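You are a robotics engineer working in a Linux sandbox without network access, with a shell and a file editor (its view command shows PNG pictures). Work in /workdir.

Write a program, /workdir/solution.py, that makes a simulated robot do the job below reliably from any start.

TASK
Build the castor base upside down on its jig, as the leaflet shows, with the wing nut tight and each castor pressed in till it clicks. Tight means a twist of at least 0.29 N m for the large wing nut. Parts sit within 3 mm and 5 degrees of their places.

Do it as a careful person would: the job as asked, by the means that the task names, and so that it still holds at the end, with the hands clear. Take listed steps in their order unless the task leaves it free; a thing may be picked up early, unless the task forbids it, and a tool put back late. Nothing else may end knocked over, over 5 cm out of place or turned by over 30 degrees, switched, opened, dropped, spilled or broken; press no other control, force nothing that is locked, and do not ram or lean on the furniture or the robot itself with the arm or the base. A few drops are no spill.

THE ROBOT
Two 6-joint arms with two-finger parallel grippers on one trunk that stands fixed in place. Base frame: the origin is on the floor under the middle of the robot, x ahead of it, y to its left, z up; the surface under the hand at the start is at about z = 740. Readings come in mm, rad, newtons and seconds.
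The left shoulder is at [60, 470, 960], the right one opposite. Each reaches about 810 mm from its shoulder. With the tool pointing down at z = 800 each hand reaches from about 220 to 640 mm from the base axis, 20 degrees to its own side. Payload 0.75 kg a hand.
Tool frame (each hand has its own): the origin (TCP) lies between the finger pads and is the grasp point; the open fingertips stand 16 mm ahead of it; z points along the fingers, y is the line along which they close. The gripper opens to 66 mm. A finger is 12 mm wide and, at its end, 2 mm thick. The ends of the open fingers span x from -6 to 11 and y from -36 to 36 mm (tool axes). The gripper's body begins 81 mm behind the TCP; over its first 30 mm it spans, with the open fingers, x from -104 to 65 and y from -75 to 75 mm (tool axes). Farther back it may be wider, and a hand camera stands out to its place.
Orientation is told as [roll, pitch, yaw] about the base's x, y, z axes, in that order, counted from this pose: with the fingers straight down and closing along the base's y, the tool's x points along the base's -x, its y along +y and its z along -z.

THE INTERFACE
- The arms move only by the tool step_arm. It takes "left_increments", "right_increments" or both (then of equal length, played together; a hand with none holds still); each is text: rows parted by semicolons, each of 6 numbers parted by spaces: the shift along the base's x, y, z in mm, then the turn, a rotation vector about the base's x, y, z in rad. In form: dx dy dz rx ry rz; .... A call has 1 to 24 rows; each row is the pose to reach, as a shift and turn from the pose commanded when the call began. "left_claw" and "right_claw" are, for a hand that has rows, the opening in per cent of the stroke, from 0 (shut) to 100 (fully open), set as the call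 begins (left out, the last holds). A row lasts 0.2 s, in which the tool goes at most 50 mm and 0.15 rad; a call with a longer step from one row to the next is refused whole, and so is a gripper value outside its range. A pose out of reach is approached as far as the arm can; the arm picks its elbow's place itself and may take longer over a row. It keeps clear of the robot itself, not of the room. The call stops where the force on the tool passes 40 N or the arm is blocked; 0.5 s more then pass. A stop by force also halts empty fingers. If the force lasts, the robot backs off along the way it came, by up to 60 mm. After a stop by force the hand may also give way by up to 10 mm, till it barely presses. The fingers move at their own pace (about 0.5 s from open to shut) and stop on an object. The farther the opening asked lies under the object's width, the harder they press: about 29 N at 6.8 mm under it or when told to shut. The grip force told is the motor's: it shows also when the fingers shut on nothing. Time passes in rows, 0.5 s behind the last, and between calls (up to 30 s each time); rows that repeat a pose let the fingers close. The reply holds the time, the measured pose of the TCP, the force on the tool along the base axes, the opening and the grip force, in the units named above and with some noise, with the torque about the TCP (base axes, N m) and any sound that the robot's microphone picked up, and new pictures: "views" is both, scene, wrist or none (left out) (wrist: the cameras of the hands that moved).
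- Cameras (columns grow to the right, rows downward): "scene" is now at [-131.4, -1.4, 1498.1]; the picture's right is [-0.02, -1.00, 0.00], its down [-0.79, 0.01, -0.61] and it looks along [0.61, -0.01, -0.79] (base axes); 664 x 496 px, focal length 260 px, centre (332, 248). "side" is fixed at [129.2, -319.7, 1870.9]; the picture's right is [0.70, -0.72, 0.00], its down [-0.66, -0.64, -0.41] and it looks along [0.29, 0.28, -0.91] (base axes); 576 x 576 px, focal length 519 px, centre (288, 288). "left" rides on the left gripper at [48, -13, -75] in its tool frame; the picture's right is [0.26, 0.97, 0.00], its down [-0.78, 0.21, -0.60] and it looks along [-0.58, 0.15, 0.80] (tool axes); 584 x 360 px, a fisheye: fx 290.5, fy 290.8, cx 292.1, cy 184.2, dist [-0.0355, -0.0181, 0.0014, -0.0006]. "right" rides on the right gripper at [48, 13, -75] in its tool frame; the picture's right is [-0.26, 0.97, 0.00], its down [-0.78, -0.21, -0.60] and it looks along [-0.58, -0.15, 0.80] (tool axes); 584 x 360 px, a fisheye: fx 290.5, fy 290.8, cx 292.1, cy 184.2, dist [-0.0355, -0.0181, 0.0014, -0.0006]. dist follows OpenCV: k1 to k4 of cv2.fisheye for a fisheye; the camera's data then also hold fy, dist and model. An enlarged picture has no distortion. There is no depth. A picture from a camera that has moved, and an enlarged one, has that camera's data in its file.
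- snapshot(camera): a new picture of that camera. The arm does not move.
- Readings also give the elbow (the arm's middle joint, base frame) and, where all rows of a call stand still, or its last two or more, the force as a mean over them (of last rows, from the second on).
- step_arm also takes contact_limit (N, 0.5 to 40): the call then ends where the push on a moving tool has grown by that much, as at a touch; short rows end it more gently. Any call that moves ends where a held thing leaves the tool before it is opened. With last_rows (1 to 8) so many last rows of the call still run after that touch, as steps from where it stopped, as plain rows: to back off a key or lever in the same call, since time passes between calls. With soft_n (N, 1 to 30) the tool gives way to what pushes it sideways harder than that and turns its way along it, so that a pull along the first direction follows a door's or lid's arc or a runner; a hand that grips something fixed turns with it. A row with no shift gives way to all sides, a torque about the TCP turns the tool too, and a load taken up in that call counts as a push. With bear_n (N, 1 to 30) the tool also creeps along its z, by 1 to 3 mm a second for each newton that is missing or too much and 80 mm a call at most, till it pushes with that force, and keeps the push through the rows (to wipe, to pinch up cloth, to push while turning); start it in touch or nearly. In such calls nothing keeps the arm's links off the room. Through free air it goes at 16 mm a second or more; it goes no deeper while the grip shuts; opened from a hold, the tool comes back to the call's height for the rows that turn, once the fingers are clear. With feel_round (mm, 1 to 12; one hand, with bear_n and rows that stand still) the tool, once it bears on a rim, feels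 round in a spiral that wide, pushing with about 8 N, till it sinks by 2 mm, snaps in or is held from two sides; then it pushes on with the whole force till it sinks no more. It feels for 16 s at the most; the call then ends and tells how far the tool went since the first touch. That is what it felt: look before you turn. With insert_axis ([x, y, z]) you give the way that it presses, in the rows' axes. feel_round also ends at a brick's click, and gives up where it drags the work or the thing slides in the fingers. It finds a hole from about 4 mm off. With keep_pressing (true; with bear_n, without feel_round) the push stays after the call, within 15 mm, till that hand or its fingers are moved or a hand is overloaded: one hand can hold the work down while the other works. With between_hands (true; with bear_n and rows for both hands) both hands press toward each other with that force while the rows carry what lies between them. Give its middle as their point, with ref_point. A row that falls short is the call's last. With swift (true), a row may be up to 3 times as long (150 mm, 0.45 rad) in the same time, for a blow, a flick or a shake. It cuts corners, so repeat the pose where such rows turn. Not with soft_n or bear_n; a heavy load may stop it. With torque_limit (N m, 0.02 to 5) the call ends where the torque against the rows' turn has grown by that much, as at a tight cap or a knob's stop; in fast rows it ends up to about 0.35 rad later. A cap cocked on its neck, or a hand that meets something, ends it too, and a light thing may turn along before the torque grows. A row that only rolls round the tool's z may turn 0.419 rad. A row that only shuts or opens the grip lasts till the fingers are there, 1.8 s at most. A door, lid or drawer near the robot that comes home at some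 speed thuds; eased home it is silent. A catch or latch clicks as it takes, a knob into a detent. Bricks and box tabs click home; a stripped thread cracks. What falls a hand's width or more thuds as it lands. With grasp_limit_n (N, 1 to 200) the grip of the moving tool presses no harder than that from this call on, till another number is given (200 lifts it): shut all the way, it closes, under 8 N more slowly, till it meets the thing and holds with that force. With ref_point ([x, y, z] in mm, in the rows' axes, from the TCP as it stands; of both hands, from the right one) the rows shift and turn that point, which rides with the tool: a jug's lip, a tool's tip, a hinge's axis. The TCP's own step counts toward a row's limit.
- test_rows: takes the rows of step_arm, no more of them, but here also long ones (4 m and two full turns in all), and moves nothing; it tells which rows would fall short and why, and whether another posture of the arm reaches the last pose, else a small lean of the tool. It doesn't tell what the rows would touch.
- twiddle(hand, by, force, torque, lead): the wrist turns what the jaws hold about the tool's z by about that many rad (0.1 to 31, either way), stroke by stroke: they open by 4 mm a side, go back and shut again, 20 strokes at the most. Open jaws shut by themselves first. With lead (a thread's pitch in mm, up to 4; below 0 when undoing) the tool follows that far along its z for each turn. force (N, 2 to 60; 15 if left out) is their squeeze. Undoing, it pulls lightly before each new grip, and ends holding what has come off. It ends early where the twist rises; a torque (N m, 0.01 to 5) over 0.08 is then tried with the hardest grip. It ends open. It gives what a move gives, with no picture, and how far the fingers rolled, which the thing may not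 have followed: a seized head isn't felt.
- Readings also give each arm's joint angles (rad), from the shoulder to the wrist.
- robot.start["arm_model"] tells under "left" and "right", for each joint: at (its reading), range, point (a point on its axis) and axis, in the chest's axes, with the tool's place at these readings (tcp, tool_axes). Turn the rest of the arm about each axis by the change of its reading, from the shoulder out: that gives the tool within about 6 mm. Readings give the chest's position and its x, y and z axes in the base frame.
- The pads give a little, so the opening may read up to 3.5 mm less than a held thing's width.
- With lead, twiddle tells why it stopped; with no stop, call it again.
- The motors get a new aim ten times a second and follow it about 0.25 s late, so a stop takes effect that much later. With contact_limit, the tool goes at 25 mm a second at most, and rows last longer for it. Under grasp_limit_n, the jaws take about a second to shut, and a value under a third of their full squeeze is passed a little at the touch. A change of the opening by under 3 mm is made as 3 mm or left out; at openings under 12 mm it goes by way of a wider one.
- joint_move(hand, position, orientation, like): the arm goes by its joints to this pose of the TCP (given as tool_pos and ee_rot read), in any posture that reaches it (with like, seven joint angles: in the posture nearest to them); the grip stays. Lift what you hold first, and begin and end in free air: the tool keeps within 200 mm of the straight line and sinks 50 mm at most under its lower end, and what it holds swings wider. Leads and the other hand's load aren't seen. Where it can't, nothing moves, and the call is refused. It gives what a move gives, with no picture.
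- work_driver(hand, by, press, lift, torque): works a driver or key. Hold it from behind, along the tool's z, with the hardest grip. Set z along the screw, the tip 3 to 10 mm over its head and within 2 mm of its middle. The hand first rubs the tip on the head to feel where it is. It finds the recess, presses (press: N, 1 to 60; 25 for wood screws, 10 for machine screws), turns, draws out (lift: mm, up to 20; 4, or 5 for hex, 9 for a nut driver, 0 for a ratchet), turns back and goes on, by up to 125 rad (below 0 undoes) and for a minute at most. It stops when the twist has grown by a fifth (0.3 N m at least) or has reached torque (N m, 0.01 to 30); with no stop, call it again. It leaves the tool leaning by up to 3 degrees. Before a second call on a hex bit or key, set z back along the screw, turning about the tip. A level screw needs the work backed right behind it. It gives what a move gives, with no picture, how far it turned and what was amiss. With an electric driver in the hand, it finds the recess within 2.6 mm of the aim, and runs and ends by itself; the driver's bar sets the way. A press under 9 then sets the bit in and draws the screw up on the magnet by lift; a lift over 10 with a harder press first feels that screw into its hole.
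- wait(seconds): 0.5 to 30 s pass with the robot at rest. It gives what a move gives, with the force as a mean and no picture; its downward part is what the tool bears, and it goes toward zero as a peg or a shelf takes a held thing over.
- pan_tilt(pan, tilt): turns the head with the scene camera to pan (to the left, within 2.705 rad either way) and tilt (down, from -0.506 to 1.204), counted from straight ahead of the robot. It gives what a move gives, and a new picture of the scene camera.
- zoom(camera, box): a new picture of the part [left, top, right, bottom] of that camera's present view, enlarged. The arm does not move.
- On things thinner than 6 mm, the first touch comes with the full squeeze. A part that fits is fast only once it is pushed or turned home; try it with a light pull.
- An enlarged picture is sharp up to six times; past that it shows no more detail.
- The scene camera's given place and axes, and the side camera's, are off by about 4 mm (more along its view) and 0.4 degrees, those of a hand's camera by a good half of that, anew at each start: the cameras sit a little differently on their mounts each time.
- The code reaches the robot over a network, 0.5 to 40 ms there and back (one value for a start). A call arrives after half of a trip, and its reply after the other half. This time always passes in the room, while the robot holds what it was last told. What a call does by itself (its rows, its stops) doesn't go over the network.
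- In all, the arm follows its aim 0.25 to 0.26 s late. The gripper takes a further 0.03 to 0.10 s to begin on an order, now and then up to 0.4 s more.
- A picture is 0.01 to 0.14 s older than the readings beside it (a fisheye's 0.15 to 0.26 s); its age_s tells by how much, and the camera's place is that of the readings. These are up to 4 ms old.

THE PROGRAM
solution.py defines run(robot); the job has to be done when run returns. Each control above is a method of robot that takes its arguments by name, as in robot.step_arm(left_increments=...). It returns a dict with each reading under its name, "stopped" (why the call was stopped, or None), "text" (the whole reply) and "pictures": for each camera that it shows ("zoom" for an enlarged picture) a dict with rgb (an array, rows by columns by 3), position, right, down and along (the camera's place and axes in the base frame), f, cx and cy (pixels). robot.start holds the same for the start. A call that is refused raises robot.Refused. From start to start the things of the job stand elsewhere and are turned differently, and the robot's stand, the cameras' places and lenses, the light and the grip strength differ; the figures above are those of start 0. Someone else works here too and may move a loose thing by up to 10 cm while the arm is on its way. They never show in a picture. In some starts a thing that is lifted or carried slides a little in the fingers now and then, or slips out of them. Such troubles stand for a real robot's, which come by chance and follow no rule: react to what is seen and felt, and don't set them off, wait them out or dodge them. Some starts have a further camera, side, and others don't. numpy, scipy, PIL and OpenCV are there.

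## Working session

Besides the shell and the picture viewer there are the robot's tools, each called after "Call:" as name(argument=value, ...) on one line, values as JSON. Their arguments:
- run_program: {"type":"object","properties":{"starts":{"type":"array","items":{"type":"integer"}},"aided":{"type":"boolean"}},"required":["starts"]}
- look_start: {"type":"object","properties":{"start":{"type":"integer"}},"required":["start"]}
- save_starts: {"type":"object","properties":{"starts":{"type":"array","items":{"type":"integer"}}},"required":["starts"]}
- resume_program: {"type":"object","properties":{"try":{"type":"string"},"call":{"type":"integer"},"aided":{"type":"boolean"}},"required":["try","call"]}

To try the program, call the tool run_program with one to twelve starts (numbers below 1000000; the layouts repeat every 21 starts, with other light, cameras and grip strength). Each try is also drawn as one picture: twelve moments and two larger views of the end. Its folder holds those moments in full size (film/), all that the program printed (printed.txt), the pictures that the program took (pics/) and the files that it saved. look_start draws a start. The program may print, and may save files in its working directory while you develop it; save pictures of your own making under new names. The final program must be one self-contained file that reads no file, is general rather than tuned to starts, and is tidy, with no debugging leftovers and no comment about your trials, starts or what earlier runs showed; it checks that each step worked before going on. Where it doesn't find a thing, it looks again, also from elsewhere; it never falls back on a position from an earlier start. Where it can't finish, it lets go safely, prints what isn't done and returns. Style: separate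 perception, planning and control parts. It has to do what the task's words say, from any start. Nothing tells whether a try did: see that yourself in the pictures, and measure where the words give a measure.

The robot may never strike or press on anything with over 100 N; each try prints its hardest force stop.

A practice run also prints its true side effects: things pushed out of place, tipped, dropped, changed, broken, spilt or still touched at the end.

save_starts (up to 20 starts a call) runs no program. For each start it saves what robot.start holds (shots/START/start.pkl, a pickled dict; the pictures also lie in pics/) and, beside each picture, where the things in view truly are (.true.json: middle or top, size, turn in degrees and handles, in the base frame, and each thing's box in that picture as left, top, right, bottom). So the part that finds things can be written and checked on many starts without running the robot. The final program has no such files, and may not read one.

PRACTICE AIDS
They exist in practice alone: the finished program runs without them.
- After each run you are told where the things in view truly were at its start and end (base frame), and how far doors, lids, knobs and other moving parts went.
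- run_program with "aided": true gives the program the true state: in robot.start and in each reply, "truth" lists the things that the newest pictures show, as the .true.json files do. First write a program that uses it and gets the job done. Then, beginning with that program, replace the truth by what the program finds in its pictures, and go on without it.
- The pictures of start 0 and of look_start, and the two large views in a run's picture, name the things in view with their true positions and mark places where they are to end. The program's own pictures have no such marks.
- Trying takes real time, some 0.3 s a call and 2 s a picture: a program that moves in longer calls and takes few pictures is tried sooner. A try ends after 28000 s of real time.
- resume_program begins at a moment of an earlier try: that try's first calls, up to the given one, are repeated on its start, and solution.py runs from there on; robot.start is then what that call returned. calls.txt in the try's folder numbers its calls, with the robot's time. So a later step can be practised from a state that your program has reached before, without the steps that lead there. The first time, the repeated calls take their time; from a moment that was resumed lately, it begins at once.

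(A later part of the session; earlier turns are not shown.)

Call:
run_program(starts=[0,1,2,3,4,5,6,7,8,9])

```text
start 0: the program ran to its end; ended at 13 s after 12 calls; force stops 0; side effects: none; picture: runs/003_start0/film.png
truly, at the start (base frame, mm): stool leg middle [405.0, 237.0, 760.0], turned 5.0 degrees; castor bush middle [279.0, -311.0, 752.0], turned 180.0 degrees; stool leg middle [338.0, 379.0, 760.0], turned -111.0 degrees; castor bush middle [358.0, -165.0, 752.0], turned -89.0 degrees; stool leg middle [452.0, 390.0, 760.0], turned 89.0 degrees; castor bush middle [290.0, -134.0, 750.0], turned -36.0 degrees; stool leg middle [514.0, 373.0, 760.0], turned 90.0 degrees; castor bush middle [597.0, -15.0, 764.0], turned 129.0 degrees; stool leg middle [646.0, 360.0, 760.0], turned -109.0 degrees; castor bush middle [484.0, -227.0, 752.0], turned 160.0 degrees; clamp disc middle [670.0, -269.0, 748.0], turned -97.0 degrees; clamp washer middle [330.0, -250.0, 763.0], turned -90.0 degrees; stool castor middle [293.0, -167.0, 761.0], turned 28.0 degrees; stool castor middle [663.0, -341.0, 761.0], turned -1.0 degrees; stool castor middle [448.0, -515.0, 761.0], turned 132.0 degrees; stool castor middle [536.0, -255.0, 761.0], turned 74.0 degrees
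truly, at the end (base frame, mm): stool leg middle [405.0, 237.0, 760.0], turned 5.0 degrees; castor bush middle [279.0, -311.0, 752.0], turned 180.0 degrees; stool leg middle [338.0, 379.0, 760.0], turned -111.0 degrees; castor bush middle [358.0, -165.0, 752.0], turned -89.0 degrees; stool leg middle [452.0, 390.0, 760.0], turned 89.0 degrees; castor bush middle [290.0, -134.0, 750.0], turned -36.0 degrees; stool leg middle [514.0, 373.0, 760.0], turned 90.0 degrees; castor bush middle [597.0, -15.0, 764.0], turned 129.0 degrees; stool leg middle [646.0, 360.0, 760.0], turned -109.0 degrees; castor bush middle [484.0, -227.0, 752.0], turned 160.0 degrees; clamp disc middle [670.0, -269.0, 748.0], turned -97.0 degrees; clamp washer middle [330.0, -250.0, 763.0], turned -90.0 degrees; stool castor middle [293.0, -167.0, 761.0], turned 28.0 degrees; stool castor middle [663.0, -341.0, 761.0], turned -1.0 degrees; stool castor middle [448.0, -515.0, 761.0], turned 132.0 degrees; stool castor middle [536.0, -255.0, 761.0], turned 74.0 degrees
(array([ 128.4,  736.5, 1100.7]), array([[-0.272, -0.962,  0.004],
       [-0.962,  0.272,  0.004],
       [-0.005, -0.003, -1.   ]])) (array([ 128.649,  736.673, 1100.777]), array([[-0.275, -0.962,  0.004],
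       [-0.962,  0.275,  0.003],
       [-0.004, -0.003, -1.   ]]))
(array([ 132.2, -736.8, 1100.6]), array([[-0.268,  0.963,  0.006],
       [ 0.963,  0.268,  0.006],
       [ 0.004,  0.007, -1.   ]])) (array([ 132.304, -736.617, 1100.659]), array([[-0.269,  0.963,  0.006],
       [ 0.963,  0.269,  0.006],
       [ 0.004,  0.007, -1.   ]]))
10.645723104476929
18.28160309791565
t: 12.6
left_tool_pos: [128.3, 737.1, 1101.4]
left_ee_rot: [-0.002, -0.007, 1.295]
left_ft_force: [-0.4, -1.4, -1.8]
left_torque: [0.07, -0.06, 0.02]
left_grip_width: 66.1
left_finger_force: 0.0
left_joint angles: [-1.321, -0.272, 0.0, 1.721, 0.002, 1.686, -0.028]
left_elbow: [54.3, 446.8, 1265.1]
right_tool_pos: [132.2, -736.9, 1100.8]
right_ee_rot: [0.007, 0.004, -1.299]
right_ft_force: [-0.2, 3.3, -2.3]
right_torque: [0.1, 0.06, 0.01]
right_grip_width: 66.1
right_finger_force: 0.2
right_joint angles: [-1.311, -0.264, 0.0, 1.716, 0.007, 1.693, -0.012]
right_elbow: [55.0, -450.0, 1265.0]
chest position: [-0.1, -0.1, 960.1]
chest axes: [[1.0, 0.0, 0.0], [0.0, 1.0, 0.0], [0.0, 0.0, 1.0]]
head pan, tilt: [0.002, 0.852]

start 1: the program ran to its end; ended at 13 s after 12 calls; force stops 0; side effects: none; picture: runs/003_start1/film.png
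truly, at the start (base frame, mm): stool leg middle [298.0, 334.0, 760.0], turned 112.0 degrees; castor bush middle [543.0, -489.0, 765.0], turned -34.0 degrees; stool leg middle [389.0, 299.0, 760.0], turned -90.0 degrees; castor bush middle [398.0, -108.0, 764.0], turned -103.0 degrees; stool leg middle [448.0, 234.0, 760.0], turned 93.0 degrees; castor bush middle [335.0, -461.0, 752.0], turned 110.0 degrees; stool leg middle [535.0, 260.0, 760.0], turned 93.0 degrees; castor bush middle [655.0, -466.0, 752.0], turned 89.0 degrees; stool leg middle [679.0, 220.0, 760.0], turned -97.0 degrees; castor bush middle [661.0, -114.0, 764.0], turned 138.0 degrees; clamp disc middle [625.0, -337.0, 748.0], turned -65.0 degrees; clamp washer middle [330.0, -350.0, 763.0], turned -90.0 degrees; stool castor middle [620.0, -593.0, 761.0], turned -118.0 degrees; stool castor middle [273.0, -498.0, 761.0], turned 147.0 degrees; stool castor middle [672.0, -285.0, 761.0], turned 53.0 degrees; stool castor middle [442.0, -602.0, 761.0], turned 86.0 degrees
truly, at the end (base frame, mm): stool leg middle [298.0, 334.0, 760.0], turned 112.0 degrees; castor bush middle [543.0, -489.0, 765.0], turned -34.0 degrees; stool leg middle [389.0, 299.0, 760.0], turned -90.0 degrees; castor bush middle [398.0, -108.0, 764.0], turned -103.0 degrees; stool leg middle [448.0, 234.0, 760.0], turned 93.0 degrees; castor bush middle [335.0, -461.0, 752.0], turned 110.0 degrees; stool leg middle [535.0, 260.0, 760.0], turned 93.0 degrees; castor bush middle [655.0, -466.0, 752.0], turned 89.0 degrees; stool leg middle [679.0, 220.0, 760.0], turned -97.0 degrees; castor bush middle [661.0, -114.0, 764.0], turned 138.0 degrees; clamp disc middle [625.0, -337.0, 748.0], turned -65.0 degrees; clamp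 washer middle [330.0, -350.0, 763.0], turned -90.0 degrees; stool castor middle [620.0, -593.0, 761.0], turned -118.0 degrees; stool castor middle [273.0, -498.0, 761.0], turned 147.0 degrees; stool castor middle [672.0, -285.0, 761.0], turned 53.0 degrees; stool castor middle [442.0, -602.0, 761.0], turned 86.0 degrees
(array([ 129.4,  738.1, 1102.6]), array([[-0.274, -0.962,  0.007],
       [-0.962,  0.274,  0.005],
       [-0.007, -0.005, -1.   ]])) (array([ 129.474,  738.3  , 1103.534]), array([[-0.275, -0.961,  0.007],
       [-0.961,  0.275,  0.008],
       [-0.01 , -0.005, -1.   ]]))
(array([ 124.8, -736.7, 1098.4]), array([[-0.269,  0.963,  0.002],
       [ 0.963,  0.269,  0.006],
       [ 0.005,  0.003, -1.   ]])) (array([ 125.022, -736.577, 1098.166]), array([[-0.272,  0.962,  0.   ],
       [ 0.962,  0.272,  0.008],
       [ 0.007,  0.002, -1.   ]]))
9.304465532302856
16.263490438461304
t: 12.3
left_tool_pos: [129.9, 739.3, 1103.9]
left_ee_rot: [-0.005, -0.011, 1.295]
left_ft_force: [-0.6, -1.8, -0.7]
left_torque: [-0.03, 0.05, 0.03]
left_grip_width: 66.0
left_finger_force: 0.1
left_joint angles: [-1.321, -0.267, 0.0, 1.709, 0.005, 1.689, -0.026]
left_elbow: [55.0, 449.1, 1264.8]
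right_tool_pos: [124.8, -736.9, 1098.6]
right_ee_rot: [0.002, 0.005, -1.298]
right_ft_force: [-0.7, 3.0, -2.2]
right_torque: [0.03, -0.02, 0.0]
right_grip_width: 66.0
right_finger_force: 0.0
right_joint angles: [-1.333, -0.269, 0.0, 1.728, 0.002, 1.688, -0.037]
right_elbow: [55.1, -447.9, 1265.0]
chest position: [-0.1, 0.0, 960.0]
chest axes: [[1.0, 0.0, 0.0], [0.0, 1.0, 0.0], [0.0, 0.0, 1.0]]
head pan, tilt: [-0.002, 0.852]

start 2: the program ran to its end; ended at 13 s after 12 calls; force stops 0; side effects: none; picture: runs/003_start2/film.png
truly, at the start (base frame, mm): stool leg middle [346.0, 357.0, 760.0], turned 102.0 degrees; castor bush middle [273.0, -368.0, 752.0], turned 140.0 degrees; stool leg middle [376.0, 193.0, 760.0], turned -4.0 degrees; castor bush middle [557.0, -516.0, 752.0], turned 41.0 degrees; stool leg middle [446.0, 368.0, 760.0], turned 90.0 degrees; castor bush middle [620.0, -98.0, 764.0], turned -107.0 degrees; stool leg middle [521.0, 344.0, 760.0], turned 85.0 degrees; castor bush middle [676.0, -425.0, 752.0], turned 23.0 degrees; stool leg middle [692.0, 320.0, 760.0], turned 179.0 degrees; castor bush middle [456.0, -156.0, 764.0], turned 12.0 degrees; clamp disc middle [702.0, -330.0, 748.0], turned -71.0 degrees; clamp washer middle [330.0, -300.0, 763.0], turned -90.0 degrees; stool castor middle [497.0, -283.0, 761.0], turned -131.0 degrees; stool castor middle [631.0, -353.0, 761.0], turned -128.0 degrees; stool castor middle [625.0, -507.0, 761.0], turned 36.0 degrees; stool castor middle [695.0, -253.0, 761.0], turned -99.0 degrees
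truly, at the end (base frame, mm): stool leg middle [346.0, 357.0, 760.0], turned 102.0 degrees; castor bush middle [273.0, -368.0, 752.0], turned 140.0 degrees; stool leg middle [376.0, 193.0, 760.0], turned -4.0 degrees; castor bush middle [557.0, -516.0, 752.0], turned 41.0 degrees; stool leg middle [446.0, 368.0, 760.0], turned 90.0 degrees; castor bush middle [620.0, -98.0, 764.0], turned -107.0 degrees; stool leg middle [521.0, 344.0, 760.0], turned 85.0 degrees; castor bush middle [676.0, -425.0, 752.0], turned 23.0 degrees; stool leg middle [692.0, 320.0, 760.0], turned 179.0 degrees; castor bush middle [456.0, -156.0, 764.0], turned 12.0 degrees; clamp disc middle [702.0, -330.0, 748.0], turned -71.0 degrees; clamp washer middle [330.0, -300.0, 763.0], turned -90.0 degrees; stool castor middle [497.0, -283.0, 761.0], turned -131.0 degrees; stool castor middle [631.0, -353.0, 761.0], turned -128.0 degrees; stool castor middle [625.0, -507.0, 761.0], turned 36.0 degrees; stool castor middle [695.0, -253.0, 761.0], turned -99.0 degrees
(array([ 131.5,  735.8, 1099.2]), array([[-0.274, -0.962,  0.001],
       [-0.962,  0.274,  0.002],
       [-0.002,  0.   , -1.   ]])) (array([ 131.838,  735.976, 1099.584]), array([[-0.276, -0.961,  0.001],
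       [-0.961,  0.276,  0.003],
       [-0.004,  0.   , -1.   ]]))
(array([ 130.3, -738.7, 1103.2]), array([[-0.276,  0.961, -0.   ],
       [ 0.961,  0.276,  0.007],
       [ 0.007,  0.002, -1.   ]])) (array([ 130.374, -738.625, 1103.177]), array([[-0.275,  0.961,  0.   ],
       [ 0.961,  0.275,  0.007],
       [ 0.006,  0.002, -1.   ]]))
9.679153442382812
17.75899577140808
t: 12.5
left_tool_pos: [131.1, 737.4, 1100.1]
left_ee_rot: [-0.002, -0.005, 1.297]
left_ft_force: [0.9, -1.8, -1.9]
left_torque: [0.0, 0.05, -0.02]
left_grip_width: 66.0
left_finger_force: 0.0
left_joint angles: [-1.312, -0.269, 0.0, 1.723, 0.002, 1.682, -0.016]
left_elbow: [54.2, 449.0, 1265.1]
right_tool_pos: [129.9, -739.2, 1103.3]
right_ee_rot: [0.003, 0.005, -1.295]
right_ft_force: [0.0, 1.9, -1.0]
right_torque: [0.07, 0.06, 0.0]
right_grip_width: 66.0
right_finger_force: 0.0
right_joint angles: [-1.318, -0.257, 0.0, 1.702, 0.002, 1.702, -0.024]
right_elbow: [55.1, -452.2, 1264.9]
chest position: [-0.2, -0.0, 960.0]
chest axes: [[1.0, 0.0, 0.0], [0.0, 1.0, 0.0], [0.0, 0.0, 1.0]]
head pan, tilt: [-0.002, 0.85]

start 3: the program ran to its end; ended at 13 s after 12 calls; force stops 0; side effects: none; picture: runs/003_start3/film.png
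truly, at the start (base frame, mm): stool leg middle [343.0, 250.0, 760.0], turned -71.0 degrees; castor bush middle [397.0, -242.0, 752.0], turned -103.0 degrees; stool leg middle [439.0, 300.0, 760.0], turned 93.0 degrees; castor bush middle [475.0, -278.0, 752.0], turned 119.0 degrees; stool leg middle [504.0, 278.0, 760.0], turned 91.0 degrees; castor bush middle [449.0, -526.0, 752.0], turned 12.0 degrees; stool leg middle [564.0, 323.0, 760.0], turned 90.0 degrees; castor bush middle [315.0, -177.0, 752.0], turned 115.0 degrees; stool leg middle [675.0, 298.0, 760.0], turned 108.0 degrees; castor bush middle [471.0, -367.0, 764.0], turned 170.0 degrees; clamp disc middle [731.0, -325.0, 748.0], turned -86.0 degrees; clamp washer middle [380.0, -300.0, 763.0], turned -90.0 degrees; stool castor middle [334.0, -257.0, 761.0], turned -40.0 degrees; stool castor middle [423.0, -91.0, 773.0], turned -105.0 degrees; stool castor middle [688.0, -393.0, 761.0], turned 4.0 degrees; stool castor middle [456.0, -403.0, 761.0], turned 55.0 degrees
truly, at the end (base frame, mm): stool leg middle [343.0, 250.0, 760.0], turned -71.0 degrees; castor bush middle [397.0, -242.0, 752.0], turned -103.0 degrees; stool leg middle [439.0, 300.0, 760.0], turned 93.0 degrees; castor bush middle [475.0, -278.0, 752.0], turned 119.0 degrees; stool leg middle [504.0, 278.0, 760.0], turned 91.0 degrees; castor bush middle [449.0, -526.0, 752.0], turned 12.0 degrees; stool leg middle [564.0, 323.0, 760.0], turned 90.0 degrees; castor bush middle [315.0, -177.0, 752.0], turned 115.0 degrees; stool leg middle [675.0, 298.0, 760.0], turned 108.0 degrees; castor bush middle [471.0, -367.0, 764.0], turned 170.0 degrees; clamp disc middle [731.0, -325.0, 748.0], turned -86.0 degrees; clamp washer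 middle [380.0, -300.0, 763.0], turned -90.0 degrees; stool castor middle [334.0, -257.0, 761.0], turned -40.0 degrees; stool castor middle [423.0, -91.0, 773.0], turned -105.0 degrees; stool castor middle [688.0, -393.0, 761.0], turned 4.0 degrees; stool castor middle [456.0, -403.0, 761.0], turned 55.0 degrees
(array([ 130.7,  738. , 1100.3]), array([[-0.27 , -0.963, -0.001],
       [-0.963,  0.27 , -0.01 ],
       [ 0.01 , -0.002, -1.   ]])) (array([ 130.75 ,  737.867, 1100.208]), array([[-0.271, -0.963, -0.001],
       [-0.963,  0.271, -0.012],
       [ 0.011, -0.002, -1.   ]]))
(array([ 129.6, -736.9, 1103.5]), array([[-0.272,  0.962,  0.004],
       [ 0.962,  0.272, -0.004],
       [-0.005,  0.003, -1.   ]])) (array([ 129.594, -737.03 , 1103.524]), array([[-0.274,  0.962,  0.004],
       [ 0.962,  0.274, -0.003],
       [-0.004,  0.003, -1.   ]]))
10.91580080986023
19.185156106948853
t: 12.6
left_tool_pos: [131.0, 738.8, 1101.0]
left_ee_rot: [-0.002, 0.007, 1.297]
left_ft_force: [-1.1, -2.0, -0.4]
left_torque: [-0.05, -0.01, -0.01]
left_grip_width: 65.9
left_finger_force: 0.1
left_joint angles: [-1.314, -0.257, 0.0, 1.709, 0.002, 1.696, -0.017]
left_elbow: [55.0, 452.1, 1265.1]
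right_tool_pos: [129.6, -737.1, 1103.7]
right_ee_rot: [0.003, -0.005, -1.295]
right_ft_force: [-1.5, 3.0, -2.5]
right_torque: [0.15, 0.01, -0.01]
right_grip_width: 65.9
right_finger_force: 0.0
right_joint angles: [-1.319, -0.269, 0.0, 1.712, 0.003, 1.695, -0.024]
right_elbow: [54.1, -448.2, 1265.0]
chest position: [-0.0, -0.0, 960.0]
chest axes: [[1.0, 0.0, 0.0], [0.0, 1.0, 0.0], [0.0, 0.0, 1.0]]
head pan, tilt: [0.0, 0.848]

start 4: the program ran to its end; ended at 13 s after 12 calls; force stops 0; side effects: none; picture: runs/003_start4/film.png
truly, at the start (base frame, mm): stool leg middle [343.0, 216.0, 760.0], turned 85.0 degrees; castor bush middle [399.0, -7.0, 764.0], turned -140.0 degrees; stool leg middle [429.0, 286.0, 760.0], turned 85.0 degrees; castor bush middle [443.0, -125.0, 764.0], turned 148.0 degrees; stool leg middle [499.0, 361.0, 760.0], turned 85.0 degrees; castor bush middle [558.0, -166.0, 764.0], turned 10.0 degrees; stool leg middle [729.0, 319.0, 760.0], turned -66.0 degrees; castor bush middle [613.0, -177.0, 764.0], turned 130.0 degrees; stool leg middle [583.0, 407.0, 760.0], turned -80.0 degrees; castor bush middle [571.0, -419.0, 752.0], turned 163.0 degrees; clamp disc middle [682.0, -311.0, 748.0], turned -107.0 degrees; clamp washer middle [380.0, -300.0, 763.0], turned -90.0 degrees; stool castor middle [667.0, -521.0, 761.0], turned -106.0 degrees; stool castor middle [352.0, -436.0, 761.0], turned -93.0 degrees; stool castor middle [683.0, -405.0, 761.0], turned -172.0 degrees; stool castor middle [333.0, -359.0, 761.0], turned 170.0 degrees
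truly, at the end (base frame, mm): stool leg middle [343.0, 216.0, 760.0], turned 85.0 degrees; castor bush middle [399.0, -7.0, 764.0], turned -140.0 degrees; stool leg middle [429.0, 286.0, 760.0], turned 85.0 degrees; castor bush middle [443.0, -125.0, 764.0], turned 148.0 degrees; stool leg middle [499.0, 361.0, 760.0], turned 85.0 degrees; castor bush middle [558.0, -166.0, 764.0], turned 10.0 degrees; stool leg middle [729.0, 319.0, 760.0], turned -66.0 degrees; castor bush middle [613.0, -177.0, 764.0], turned 130.0 degrees; stool leg middle [583.0, 407.0, 760.0], turned -80.0 degrees; castor bush middle [571.0, -419.0, 752.0], turned 163.0 degrees; clamp disc middle [682.0, -311.0, 748.0], turned -107.0 degrees; clamp washer middle [380.0, -300.0, 763.0], turned -90.0 degrees; stool castor middle [667.0, -521.0, 761.0], turned -106.0 degrees; stool castor middle [352.0, -436.0, 761.0], turned -93.0 degrees; stool castor middle [683.0, -405.0, 761.0], turned -172.0 degrees; stool castor middle [333.0, -359.0, 761.0], turned 170.0 degrees
(array([ 128.9,  740.3, 1102. ]), array([[-0.269, -0.963,  0.004],
       [-0.963,  0.269,  0.008],
       [-0.009, -0.002, -1.   ]])) (array([ 128.682,  739.858, 1102.148]), array([[-0.269, -0.963,  0.004],
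       [-0.963,  0.269,  0.007],
       [-0.008, -0.002, -1.   ]]))
(array([ 128.6, -736. , 1103.4]), array([[-0.272,  0.962,  0.002],
       [ 0.962,  0.272, -0.007],
       [-0.007,  0.   , -1.   ]])) (array([ 128.737, -736.089, 1103.41 ]), array([[-0.273,  0.962,  0.001],
       [ 0.962,  0.273, -0.005],
       [-0.006, -0.   , -1.   ]]))
10.331111907958984
18.185426950454712
t: 12.4
left_tool_pos: [128.9, 740.9, 1102.8]
left_ee_rot: [-0.002, -0.012, 1.299]
left_ft_force: [-0.3, -2.3, 0.0]
left_torque: [-0.09, 0.03, 0.01]
left_grip_width: 66.0
left_finger_force: 0.0
left_joint angles: [-1.323, -0.262, 0.0, 1.709, 0.002, 1.684, -0.024]
left_elbow: [54.9, 449.8, 1265.1]
right_tool_pos: [128.7, -736.2, 1103.6]
right_ee_rot: [0.0, -0.007, -1.295]
right_ft_force: [-0.7, 4.1, -2.4]
right_torque: [0.09, 0.04, 0.0]
right_grip_width: 66.0
right_finger_force: 0.0
right_joint angles: [-1.318, -0.274, 0.0, 1.717, 0.0, 1.693, -0.024]
right_elbow: [54.1, -447.1, 1265.0]
chest position: [-0.2, -0.0, 960.1]
chest axes: [[1.0, 0.0, 0.0], [0.0, 1.0, 0.0], [0.0, 0.0, 1.0]]
head pan, tilt: [-0.002, 0.85]

start 5: the program ran to its end; ended at 13 s after 12 calls; force stops 0; side effects: none; picture: runs/003_start5/film.png
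truly, at the start (base frame, mm): stool leg middle [348.0, 243.0, 760.0], turned -99.0 degrees; castor bush middle [356.0, -135.0, 752.0], turned -81.0 degrees; stool leg middle [433.0, 397.0, 760.0], turned 85.0 degrees; castor bush middle [315.0, -353.0, 752.0], turned 121.0 degrees; stool leg middle [508.0, 337.0, 760.0], turned 84.0 degrees; castor bush middle [712.0, -389.0, 752.0], turned -27.0 degrees; stool leg middle [709.0, 304.0, 760.0], turned 98.0 degrees; castor bush middle [310.0, -206.0, 752.0], turned -169.0 degrees; stool leg middle [617.0, 354.0, 760.0], turned -86.0 degrees; castor bush middle [472.0, -330.0, 764.0], turned 97.0 degrees; clamp disc middle [764.0, -290.0, 748.0], turned 16.0 degrees; clamp washer middle [380.0, -250.0, 763.0], turned -90.0 degrees; stool castor middle [643.0, -243.0, 761.0], turned 4.0 degrees; stool castor middle [322.0, -445.0, 761.0], turned 145.0 degrees; stool castor middle [629.0, -486.0, 761.0], turned 84.0 degrees; stool castor middle [435.0, -489.0, 761.0], turned -73.0 degrees
truly, at the end (base frame, mm): stool leg middle [348.0, 243.0, 760.0], turned -99.0 degrees; castor bush middle [356.0, -135.0, 752.0], turned -81.0 degrees; stool leg middle [433.0, 397.0, 760.0], turned 85.0 degrees; castor bush middle [315.0, -353.0, 752.0], turned 121.0 degrees; stool leg middle [508.0, 337.0, 760.0], turned 84.0 degrees; castor bush middle [712.0, -389.0, 752.0], turned -27.0 degrees; stool leg middle [709.0, 304.0, 760.0], turned 98.0 degrees; castor bush middle [310.0, -206.0, 752.0], turned -169.0 degrees; stool leg middle [617.0, 354.0, 760.0], turned -86.0 degrees; castor bush middle [472.0, -330.0, 764.0], turned 97.0 degrees; clamp disc middle [764.0, -290.0, 748.0], turned 16.0 degrees; clamp washer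 middle [380.0, -250.0, 763.0], turned -90.0 degrees; stool castor middle [643.0, -243.0, 761.0], turned 4.0 degrees; stool castor middle [322.0, -445.0, 761.0], turned 145.0 degrees; stool castor middle [629.0, -486.0, 761.0], turned 84.0 degrees; stool castor middle [435.0, -489.0, 761.0], turned -73.0 degrees
(array([ 133. ,  737.6, 1100.5]), array([[-0.272, -0.962,  0.003],
       [-0.962,  0.272, -0.007],
       [ 0.006, -0.005, -1.   ]])) (array([ 133.262,  737.449, 1100.441]), array([[-0.273, -0.962,  0.003],
       [-0.962,  0.273, -0.007],
       [ 0.005, -0.005, -1.   ]]))
(array([ 129.8, -736.9, 1105.2]), array([[-0.269,  0.963,  0.008],
       [ 0.963,  0.269, -0.01 ],
       [-0.012,  0.005, -1.   ]])) (array([ 129.898, -736.619, 1104.908]), array([[-0.271,  0.963,  0.007],
       [ 0.963,  0.271, -0.009],
       [-0.011,  0.005, -1.   ]]))
10.862678050994873
19.59372615814209
t: 13.1
left_tool_pos: [133.1, 738.8, 1101.3]
left_ee_rot: [-0.003, 0.0, 1.295]
left_ft_force: [-0.1, -2.1, -1.2]
left_torque: [-0.08, 0.0, 0.0]
left_grip_width: 66.0
left_finger_force: 0.0
left_joint angles: [-1.307, -0.258, 0.0, 1.71, 0.003, 1.693, -0.012]
left_elbow: [55.0, 451.0, 1265.1]
right_tool_pos: [129.5, -737.6, 1105.9]
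right_ee_rot: [0.005, -0.016, -1.3]
right_ft_force: [-0.4, 3.7, -2.4]
right_torque: [-0.05, 0.04, -0.02]
right_grip_width: 66.0
right_finger_force: 0.0
right_joint angles: [-1.319, -0.274, 0.0, 1.709, 0.005, 1.693, -0.021]
right_elbow: [54.0, -447.0, 1265.2]
chest position: [0.1, 0.0, 959.8]
chest axes: [[1.0, 0.0, 0.0], [0.0, 1.0, 0.0], [0.0, 0.0, 1.0]]
head pan, tilt: [-0.002, 0.85]

start 6: the program ran to its end; ended at 13 s after 12 calls; force stops 0; side effects: none; picture: runs/003_start6/film.png
truly, at the start (base frame, mm): stool leg middle [329.0, 413.0, 760.0], turned 88.0 degrees; castor bush middle [535.0, -264.0, 752.0], turned 53.0 degrees; stool leg middle [282.0, 213.0, 760.0], turned -91.0 degrees; castor bush middle [478.0, -359.0, 752.0], turned 115.0 degrees; stool leg middle [445.0, 321.0, 760.0], turned 78.0 degrees; castor bush middle [461.0, -242.0, 752.0], turned 27.0 degrees; stool leg middle [541.0, 403.0, 760.0], turned 91.0 degrees; castor bush middle [707.0, -170.0, 752.0], turned 5.0 degrees; stool leg middle [666.0, 295.0, 760.0], turned -140.0 degrees; castor bush middle [559.0, -114.0, 764.0], turned -171.0 degrees; clamp disc middle [665.0, -250.0, 748.0], turned -90.0 degrees; clamp washer middle [330.0, -250.0, 763.0], turned -90.0 degrees; stool castor middle [300.0, -455.0, 761.0], turned -95.0 degrees; stool castor middle [379.0, -219.0, 761.0], turned -6.0 degrees; stool castor middle [484.0, -501.0, 761.0], turned 66.0 degrees; stool castor middle [560.0, -458.0, 761.0], turned 50.0 degrees
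truly, at the end (base frame, mm): stool leg middle [329.0, 413.0, 760.0], turned 88.0 degrees; castor bush middle [535.0, -264.0, 752.0], turned 53.0 degrees; stool leg middle [282.0, 213.0, 760.0], turned -91.0 degrees; castor bush middle [478.0, -359.0, 752.0], turned 115.0 degrees; stool leg middle [445.0, 321.0, 760.0], turned 78.0 degrees; castor bush middle [461.0, -242.0, 752.0], turned 27.0 degrees; stool leg middle [541.0, 403.0, 760.0], turned 91.0 degrees; castor bush middle [707.0, -170.0, 752.0], turned 5.0 degrees; stool leg middle [666.0, 295.0, 760.0], turned -140.0 degrees; castor bush middle [559.0, -114.0, 764.0], turned -171.0 degrees; clamp disc middle [665.0, -250.0, 748.0], turned -90.0 degrees; clamp washer middle [330.0, -250.0, 763.0], turned -90.0 degrees; stool castor middle [300.0, -455.0, 761.0], turned -95.0 degrees; stool castor middle [379.0, -219.0, 761.0], turned -6.0 degrees; stool castor middle [484.0, -501.0, 761.0], turned 66.0 degrees; stool castor middle [560.0, -458.0, 761.0], turned 50.0 degrees
(array([ 132.3,  737.7, 1098.8]), array([[-0.268, -0.963,  0.003],
       [-0.963,  0.268, -0.007],
       [ 0.006, -0.005, -1.   ]])) (array([ 132.185,  737.712, 1098.952]), array([[-0.269, -0.963,  0.003],
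       [-0.963,  0.269, -0.007],
       [ 0.006, -0.005, -1.   ]]))
(array([ 129.7, -736.1, 1102.7]), array([[-0.274,  0.962,  0.009],
       [ 0.962,  0.274, -0.007],
       [-0.009,  0.007, -1.   ]])) (array([ 129.934, -736.272, 1102.822]), array([[-0.275,  0.961,  0.009],
       [ 0.961,  0.275, -0.006],
       [-0.008,  0.007, -1.   ]]))
9.90969467163086
16.938578367233276
t: 12.9
left_tool_pos: [132.8, 738.5, 1100.0]
left_ee_rot: [-0.007, 0.004, 1.299]
left_ft_force: [0.1, -2.3, -1.3]
left_torque: [0.03, 0.04, 0.0]
left_grip_width: 65.9
left_finger_force: 0.0
left_joint angles: [-1.311, -0.258, 0.0, 1.714, 0.007, 1.689, -0.012]
left_elbow: [55.2, 450.8, 1265.0]
right_tool_pos: [129.8, -736.3, 1102.9]
right_ee_rot: [0.007, -0.009, -1.293]
right_ft_force: [-0.2, 1.8, -1.7]
right_torque: [0.09, 0.06, 0.01]
right_grip_width: 65.9
right_finger_force: 0.1
right_joint angles: [-1.319, -0.274, 0.0, 1.719, 0.007, 1.689, -0.026]
right_elbow: [54.0, -447.0, 1265.0]
chest position: [-0.1, 0.0, 960.0]
chest axes: [[1.0, 0.0, 0.0], [0.0, 1.0, 0.0], [0.0, 0.0, 1.0]]
head pan, tilt: [-0.002, 0.852]

start 7: the program ran to its end; ended at 12 s after 12 calls; force stops 0; side effects: none; picture: runs/003_start7/film.png
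truly, at the start (base frame, mm): stool leg middle [293.0, 348.0, 760.0], turned 82.0 degrees; castor bush middle [585.0, -293.0, 752.0], turned 19.0 degrees; stool leg middle [387.0, 215.0, 760.0], turned 90.0 degrees; castor bush middle [274.0, -472.0, 752.0], turned 134.0 degrees; stool leg middle [460.0, 234.0, 760.0], turned 91.0 degrees; castor bush middle [266.0, -179.0, 752.0], turned 130.0 degrees; stool leg middle [514.0, 273.0, 760.0], turned 90.0 degrees; castor bush middle [510.0, -242.0, 764.0], turned 53.0 degrees; stool leg middle [665.0, 255.0, 760.0], turned 52.0 degrees; castor bush middle [341.0, -577.0, 752.0], turned -103.0 degrees; clamp disc middle [725.0, -479.0, 748.0], turned 72.0 degrees; clamp washer middle [330.0, -350.0, 763.0], turned -90.0 degrees; stool castor middle [590.0, -407.0, 761.0], turned 17.0 degrees; stool castor middle [507.0, -365.0, 761.0], turned -57.0 degrees; stool castor middle [767.0, -427.0, 761.0], turned 153.0 degrees; stool castor middle [715.0, -530.0, 761.0], turned -44.0 degrees
truly, at the end (base frame, mm): stool leg middle [293.0, 348.0, 760.0], turned 82.0 degrees; castor bush middle [585.0, -293.0, 752.0], turned 19.0 degrees; stool leg middle [387.0, 215.0, 760.0], turned 90.0 degrees; castor bush middle [274.0, -472.0, 752.0], turned 134.0 degrees; stool leg middle [460.0, 234.0, 760.0], turned 91.0 degrees; castor bush middle [266.0, -179.0, 752.0], turned 130.0 degrees; stool leg middle [514.0, 273.0, 760.0], turned 90.0 degrees; castor bush middle [510.0, -242.0, 764.0], turned 53.0 degrees; stool leg middle [665.0, 255.0, 760.0], turned 52.0 degrees; castor bush middle [341.0, -577.0, 752.0], turned -103.0 degrees; clamp disc middle [725.0, -479.0, 748.0], turned 72.0 degrees; clamp washer middle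 [330.0, -350.0, 763.0], turned -90.0 degrees; stool castor middle [590.0, -407.0, 761.0], turned 17.0 degrees; stool castor middle [507.0, -365.0, 761.0], turned -57.0 degrees; stool castor middle [767.0, -427.0, 761.0], turned 153.0 degrees; stool castor middle [715.0, -530.0, 761.0], turned -44.0 degrees
(array([ 133.8,  736.7, 1101.9]), array([[-0.272, -0.962,  0.001],
       [-0.962,  0.272, -0.002],
       [ 0.002, -0.002, -1.   ]])) (array([ 133.803,  736.431, 1102.143]), array([[-0.273, -0.962,  0.001],
       [-0.962,  0.273, -0.003],
       [ 0.002, -0.002, -1.   ]]))
(array([ 128.5, -737.4, 1098.9]), array([[-0.273,  0.962,  0.008],
       [ 0.962,  0.273,  0.005],
       [ 0.003,  0.009, -1.   ]])) (array([ 128.707, -737.673, 1098.853]), array([[-0.277,  0.961,  0.008],
       [ 0.961,  0.277,  0.005],
       [ 0.003,  0.009, -1.   ]]))
9.610410690307617
18.69483733177185
t: 12.2
left_tool_pos: [134.0, 737.4, 1102.8]
left_ee_rot: [-0.002, -0.002, 1.295]
left_ft_force: [-0.5, -1.0, -2.2]
left_torque: [-0.09, -0.01, 0.0]
left_grip_width: 65.9
left_finger_force: 0.1
left_joint angles: [-1.302, -0.262, 0.0, 1.709, 0.002, 1.695, -0.007]
left_elbow: [55.0, 450.0, 1264.9]
right_tool_pos: [128.6, -737.7, 1099.1]
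right_ee_rot: [0.009, 0.002, -1.294]
right_ft_force: [-0.6, 3.4, -1.9]
right_torque: [0.11, 0.0, -0.01]
right_grip_width: 65.9
right_finger_force: 0.1
right_joint angles: [-1.326, -0.265, 0.0, 1.724, 0.009, 1.686, -0.035]
right_elbow: [55.0, -448.8, 1265.0]
chest position: [0.1, 0.1, 960.0]
chest axes: [[1.0, 0.0, 0.0], [0.0, 1.0, 0.0], [0.0, 0.0, 1.0]]
head pan, tilt: [-0.002, 0.848]

start 8: the program ran to its end; ended at 13 s after 12 calls; force stops 0; side effects: none; picture: runs/003_start8/film.png
truly, at the start (base frame, mm): stool leg middle [368.0, 424.0, 760.0], turned 91.0 degrees; castor bush middle [591.0, -69.0, 764.0], turned -170.0 degrees; stool leg middle [435.0, 363.0, 760.0], turned -89.0 degrees; castor bush middle [546.0, -245.0, 752.0], turned -54.0 degrees; stool leg middle [695.0, 318.0, 760.0], turned 84.0 degrees; castor bush middle [640.0, -356.0, 752.0], turned 157.0 degrees; stool leg middle [504.0, 389.0, 760.0], turned 89.0 degrees; castor bush middle [585.0, -488.0, 752.0], turned -104.0 degrees; stool leg middle [626.0, 299.0, 760.0], turned 91.0 degrees; castor bush middle [425.0, -467.0, 752.0], turned 93.0 degrees; clamp disc middle [657.0, -200.0, 748.0], turned -164.0 degrees; clamp washer middle [330.0, -250.0, 763.0], turned -90.0 degrees; stool castor middle [342.0, -481.0, 761.0], turned -143.0 degrees; stool castor middle [466.0, -372.0, 761.0], turned -115.0 degrees; stool castor middle [305.0, -301.0, 761.0], turned -125.0 degrees; stool castor middle [638.0, -486.0, 761.0], turned 134.0 degrees
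truly, at the end (base frame, mm): stool leg middle [368.0, 424.0, 760.0], turned 91.0 degrees; castor bush middle [591.0, -69.0, 764.0], turned -170.0 degrees; stool leg middle [435.0, 363.0, 760.0], turned -89.0 degrees; castor bush middle [546.0, -245.0, 752.0], turned -54.0 degrees; stool leg middle [695.0, 318.0, 760.0], turned 84.0 degrees; castor bush middle [640.0, -356.0, 752.0], turned 157.0 degrees; stool leg middle [504.0, 389.0, 760.0], turned 89.0 degrees; castor bush middle [585.0, -488.0, 752.0], turned -104.0 degrees; stool leg middle [626.0, 299.0, 760.0], turned 91.0 degrees; castor bush middle [425.0, -467.0, 752.0], turned 93.0 degrees; clamp disc middle [657.0, -200.0, 748.0], turned -164.0 degrees; clamp washer middle [330.0, -250.0, 763.0], turned -90.0 degrees; stool castor middle [342.0, -481.0, 761.0], turned -143.0 degrees; stool castor middle [466.0, -372.0, 761.0], turned -115.0 degrees; stool castor middle [305.0, -301.0, 761.0], turned -125.0 degrees; stool castor middle [638.0, -486.0, 761.0], turned 134.0 degrees
(array([ 131. ,  738.1, 1102.4]), array([[-0.274, -0.962,  0.003],
       [-0.962,  0.274,  0.012],
       [-0.012,  0.   , -1.   ]])) (array([ 131.272,  738.14 , 1102.603]), array([[-0.273, -0.962,  0.003],
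       [-0.962,  0.273,  0.013],
       [-0.014,  0.   , -1.   ]]))
(array([ 127. , -735.9, 1104.3]), array([[-0.275,  0.961,  0.002],
       [ 0.961,  0.275, -0.009],
       [-0.009,  0.   , -1.   ]])) (array([ 126.732, -736.005, 1104.508]), array([[-0.275,  0.961,  0.002],
       [ 0.961,  0.275, -0.009],
       [-0.01 , -0.   , -1.   ]]))
10.803264379501343
18.535160779953003
t: 12.6
left_tool_pos: [131.5, 739.0, 1103.3]
left_ee_rot: [0.0, -0.017, 1.295]
left_ft_force: [-0.9, -1.6, -1.7]
left_torque: [-0.06, 0.04, -0.02]
left_grip_width: 66.0
left_finger_force: 0.1
left_joint angles: [-1.312, -0.271, 0.0, 1.714, 0.002, 1.681, -0.017]
left_elbow: [54.0, 448.1, 1265.2]
right_tool_pos: [127.1, -736.2, 1104.4]
right_ee_rot: [0.0, -0.009, -1.292]
right_ft_force: [0.3, 2.5, -2.6]
right_torque: [0.11, -0.01, -0.01]
right_grip_width: 66.0
right_finger_force: 0.0
right_joint angles: [-1.325, -0.278, 0.0, 1.716, 0.0, 1.693, -0.033]
right_elbow: [54.0, -446.1, 1265.1]
chest position: [-0.0, 0.2, 960.0]
chest axes: [[1.0, 0.0, 0.0], [0.0, 1.0, 0.0], [0.0, 0.0, 1.0]]
head pan, tilt: [0.002, 0.85]

start 9: the program ran to its end; ended at 13 s after 12 calls; force stops 0; side effects: none; picture: runs/003_start9/film.png
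truly, at the start (base frame, mm): stool leg middle [314.0, 380.0, 760.0], turned 90.0 degrees; castor bush middle [475.0, -374.0, 752.0], turned -79.0 degrees; stool leg middle [369.0, 406.0, 760.0], turned 92.0 degrees; castor bush middle [346.0, -3.0, 764.0], turned -86.0 degrees; stool leg middle [440.0, 428.0, 760.0], turned 89.0 degrees; castor bush middle [471.0, -290.0, 752.0], turned -78.0 degrees; stool leg middle [404.0, 227.0, 760.0], turned -161.0 degrees; castor bush middle [272.0, -194.0, 752.0], turned 104.0 degrees; stool leg middle [625.0, 239.0, 760.0], turned 125.0 degrees; castor bush middle [690.0, -364.0, 752.0], turned -136.0 degrees; clamp disc middle [663.0, -197.0, 748.0], turned -1.0 degrees; clamp washer middle [330.0, -250.0, 763.0], turned -90.0 degrees; stool castor middle [366.0, -194.0, 761.0], turned -144.0 degrees; stool castor middle [288.0, -360.0, 761.0], turned -172.0 degrees; stool castor middle [564.0, -522.0, 761.0], turned -116.0 degrees; stool castor middle [653.0, -452.0, 761.0], turned 26.0 degrees
truly, at the end (base frame, mm): stool leg middle [314.0, 380.0, 760.0], turned 90.0 degrees; castor bush middle [475.0, -374.0, 752.0], turned -79.0 degrees; stool leg middle [369.0, 406.0, 760.0], turned 92.0 degrees; castor bush middle [346.0, -3.0, 764.0], turned -86.0 degrees; stool leg middle [440.0, 428.0, 760.0], turned 89.0 degrees; castor bush middle [471.0, -290.0, 752.0], turned -78.0 degrees; stool leg middle [404.0, 227.0, 760.0], turned -161.0 degrees; castor bush middle [272.0, -194.0, 752.0], turned 104.0 degrees; stool leg middle [625.0, 239.0, 760.0], turned 125.0 degrees; castor bush middle [690.0, -364.0, 752.0], turned -136.0 degrees; clamp disc middle [663.0, -197.0, 748.0], turned -1.0 degrees; clamp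 washer middle [330.0, -250.0, 763.0], turned -90.0 degrees; stool castor middle [366.0, -194.0, 761.0], turned -144.0 degrees; stool castor middle [288.0, -360.0, 761.0], turned -172.0 degrees; stool castor middle [564.0, -522.0, 761.0], turned -116.0 degrees; stool castor middle [653.0, -452.0, 761.0], turned 26.0 degrees
(array([ 131.6,  736.6, 1102.6]), array([[-0.272, -0.962,  0.002],
       [-0.962,  0.272,  0.009],
       [-0.009,  0.   , -1.   ]])) (array([ 131.377,  736.387, 1102.268]), array([[-0.272, -0.962,  0.002],
       [-0.962,  0.272,  0.006],
       [-0.007,  0.   , -1.   ]]))
(array([ 132.1, -737.1, 1100.8]), array([[-0.268,  0.963,  0.001],
       [ 0.963,  0.268,  0.004],
       [ 0.004,  0.002, -1.   ]])) (array([ 132.456, -736.743, 1100.952]), array([[-0.271,  0.963,  0.001],
       [ 0.963,  0.271,  0.004],
       [ 0.003,  0.002, -1.   ]]))
10.641483783721924
18.93566918373108
t: 12.6
left_tool_pos: [131.7, 737.5, 1103.1]
left_ee_rot: [0.0, -0.012, 1.297]
left_ft_force: [0.8, -2.0, -1.0]
left_torque: [-0.07, -0.03, -0.06]
left_grip_width: 65.9
left_finger_force: 0.1
left_joint angles: [-1.309, -0.271, 0.0, 1.714, 0.0, 1.688, -0.014]
left_elbow: [54.0, 448.0, 1265.0]
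right_tool_pos: [132.1, -737.3, 1100.9]
right_ee_rot: [0.002, 0.002, -1.299]
right_ft_force: [-0.3, 2.2, -1.7]
right_torque: [0.11, 0.02, 0.02]
right_grip_width: 65.9
right_finger_force: 0.0
right_joint angles: [-1.309, -0.264, 0.0, 1.716, 0.002, 1.693, -0.01]
right_elbow: [55.0, -450.1, 1265.1]
chest position: [0.0, 0.0, 960.0]
chest axes: [[1.0, 0.0, 0.0], [0.0, 1.0, 0.0], [0.0, 0.0, 1.0]]
head pan, tilt: [-0.002, 0.85]
```

```bash
cd /workdir; ls runs; cat runs/*start1/printed.txt
```

```text
002_start0
003_start0
003_start1
003_start2
003_start3
003_start4
003_start5
003_start6
003_start7
003_start8
003_start9
(array([ 129.4,  738.1, 1102.6]), array([[-0.274, -0.962,  0.007],
       [-0.962,  0.274,  0.005],
       [-0.007, -0.005, -1.   ]])) (array([ 129.474,  738.3  , 1103.534]), array([[-0.275, -0.961,  0.007],
       [-0.961,  0.275,  0.008],
       [-0.01 , -0.005, -1.   ]]))
(array([ 124.8, -736.7, 1098.4]), array([[-0.269,  0.963,  0.002],
       [ 0.963,  0.269,  0.006],
       [ 0.005,  0.003, -1.   ]])) (array([ 125.022, -736.577, 1098.166]), array([[-0.272,  0.962,  0.   ],
       [ 0.962,  0.272,  0.008],
       [ 0.007,  0.002, -1.   ]]))
9.304465532302856
16.263490438461304
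t: 12.3
left_tool_pos: [129.9, 739.3, 1103.9]
left_ee_rot: [-0.005, -0.011, 1.295]
left_ft_force: [-0.6, -1.8, -0.7]
left_torque: [-0.03, 0.05, 0.03]
left_grip_width: 66.0
left_finger_force: 0.1
left_joint angles: [-1.321, -0.267, 0.0, 1.709, 0.005, 1.689, -0.026]
left_elbow: [55.0, 449.1, 1264.8]
right_tool_pos: [124.8, -736.9, 1098.6]
right_ee_rot: [0.002, 0.005, -1.298]
right_ft_force: [-0.7, 3.0, -2.2]
right_torque: [0.03, -0.02, 0.0]
right_grip_width: 66.0
right_finger_force: 0.0
right_joint angles: [-1.333, -0.269, 0.0, 1.728, 0.002, 1.688, -0.037]
right_elbow: [55.1, -447.9, 1265.0]
chest position: [-0.1, 0.0, 960.0]
chest axes: [[1.0, 0.0, 0.0], [0.0, 1.0, 0.0], [0.0, 0.0, 1.0]]
head pan, tilt: [-0.002, 0.852]
```

```bash
cd /workdir
ls runs/003_start0/pics; python3 - <<'E'
from PIL import Image
import numpy as np,glob
fs=sorted(glob.glob('/workdir/runs/003_start0/pics/*.png'))[4:]
print(fs)
a=[np.array(Image.open(f).convert('RGB')) for f in fs]
print([x.shape for x in a])
Image.fromarray(np.vstack([np.hstack(a[:2]),np.hstack(a[2:4])])).save('/workdir/viz/a.png')
Image.fromarray(np.vstack([np.hstack(a[4:6]),np.hstack(a[6:8])])).save('/workdir/viz/b.png')
E
```

```text
000_left.json
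000_left.png
000_right.json
000_right.png
000_scene.json
000_scene.png
000_side.json
000_side.png
007_scene.json
007_scene.png
008_zoom.json
008_zoom.png
009_zoom.json
009_zoom.png
010_zoom.json
010_zoom.png
011_zoom.json
011_zoom.png
012_zoom.json
012_zoom.png
013_zoom.json
013_zoom.png
014_zoom.json
014_zoom.png
['/workdir/runs/003_start0/pics/007_scene.png', '/workdir/runs/003_start0/pics/008_zoom.png', '/workdir/runs/003_start0/pics/009_zoom.png', '/workdir/runs/003_start0/pics/010_zoom.png', '/workdir/runs/003_start0/pics/011_zoom.png', '/workdir/runs/003_start0/pics/012_zoom.png', '/workdir/runs/003_start0/pics/013_zoom.png', '/workdir/runs/003_start0/pics/014_zoom.png']
[(496, 664, 3), (496, 664, 3), (496, 664, 3), (496, 664, 3), (496, 664, 3), (496, 664, 3), (496, 664, 3), (496, 664, 3)]
```

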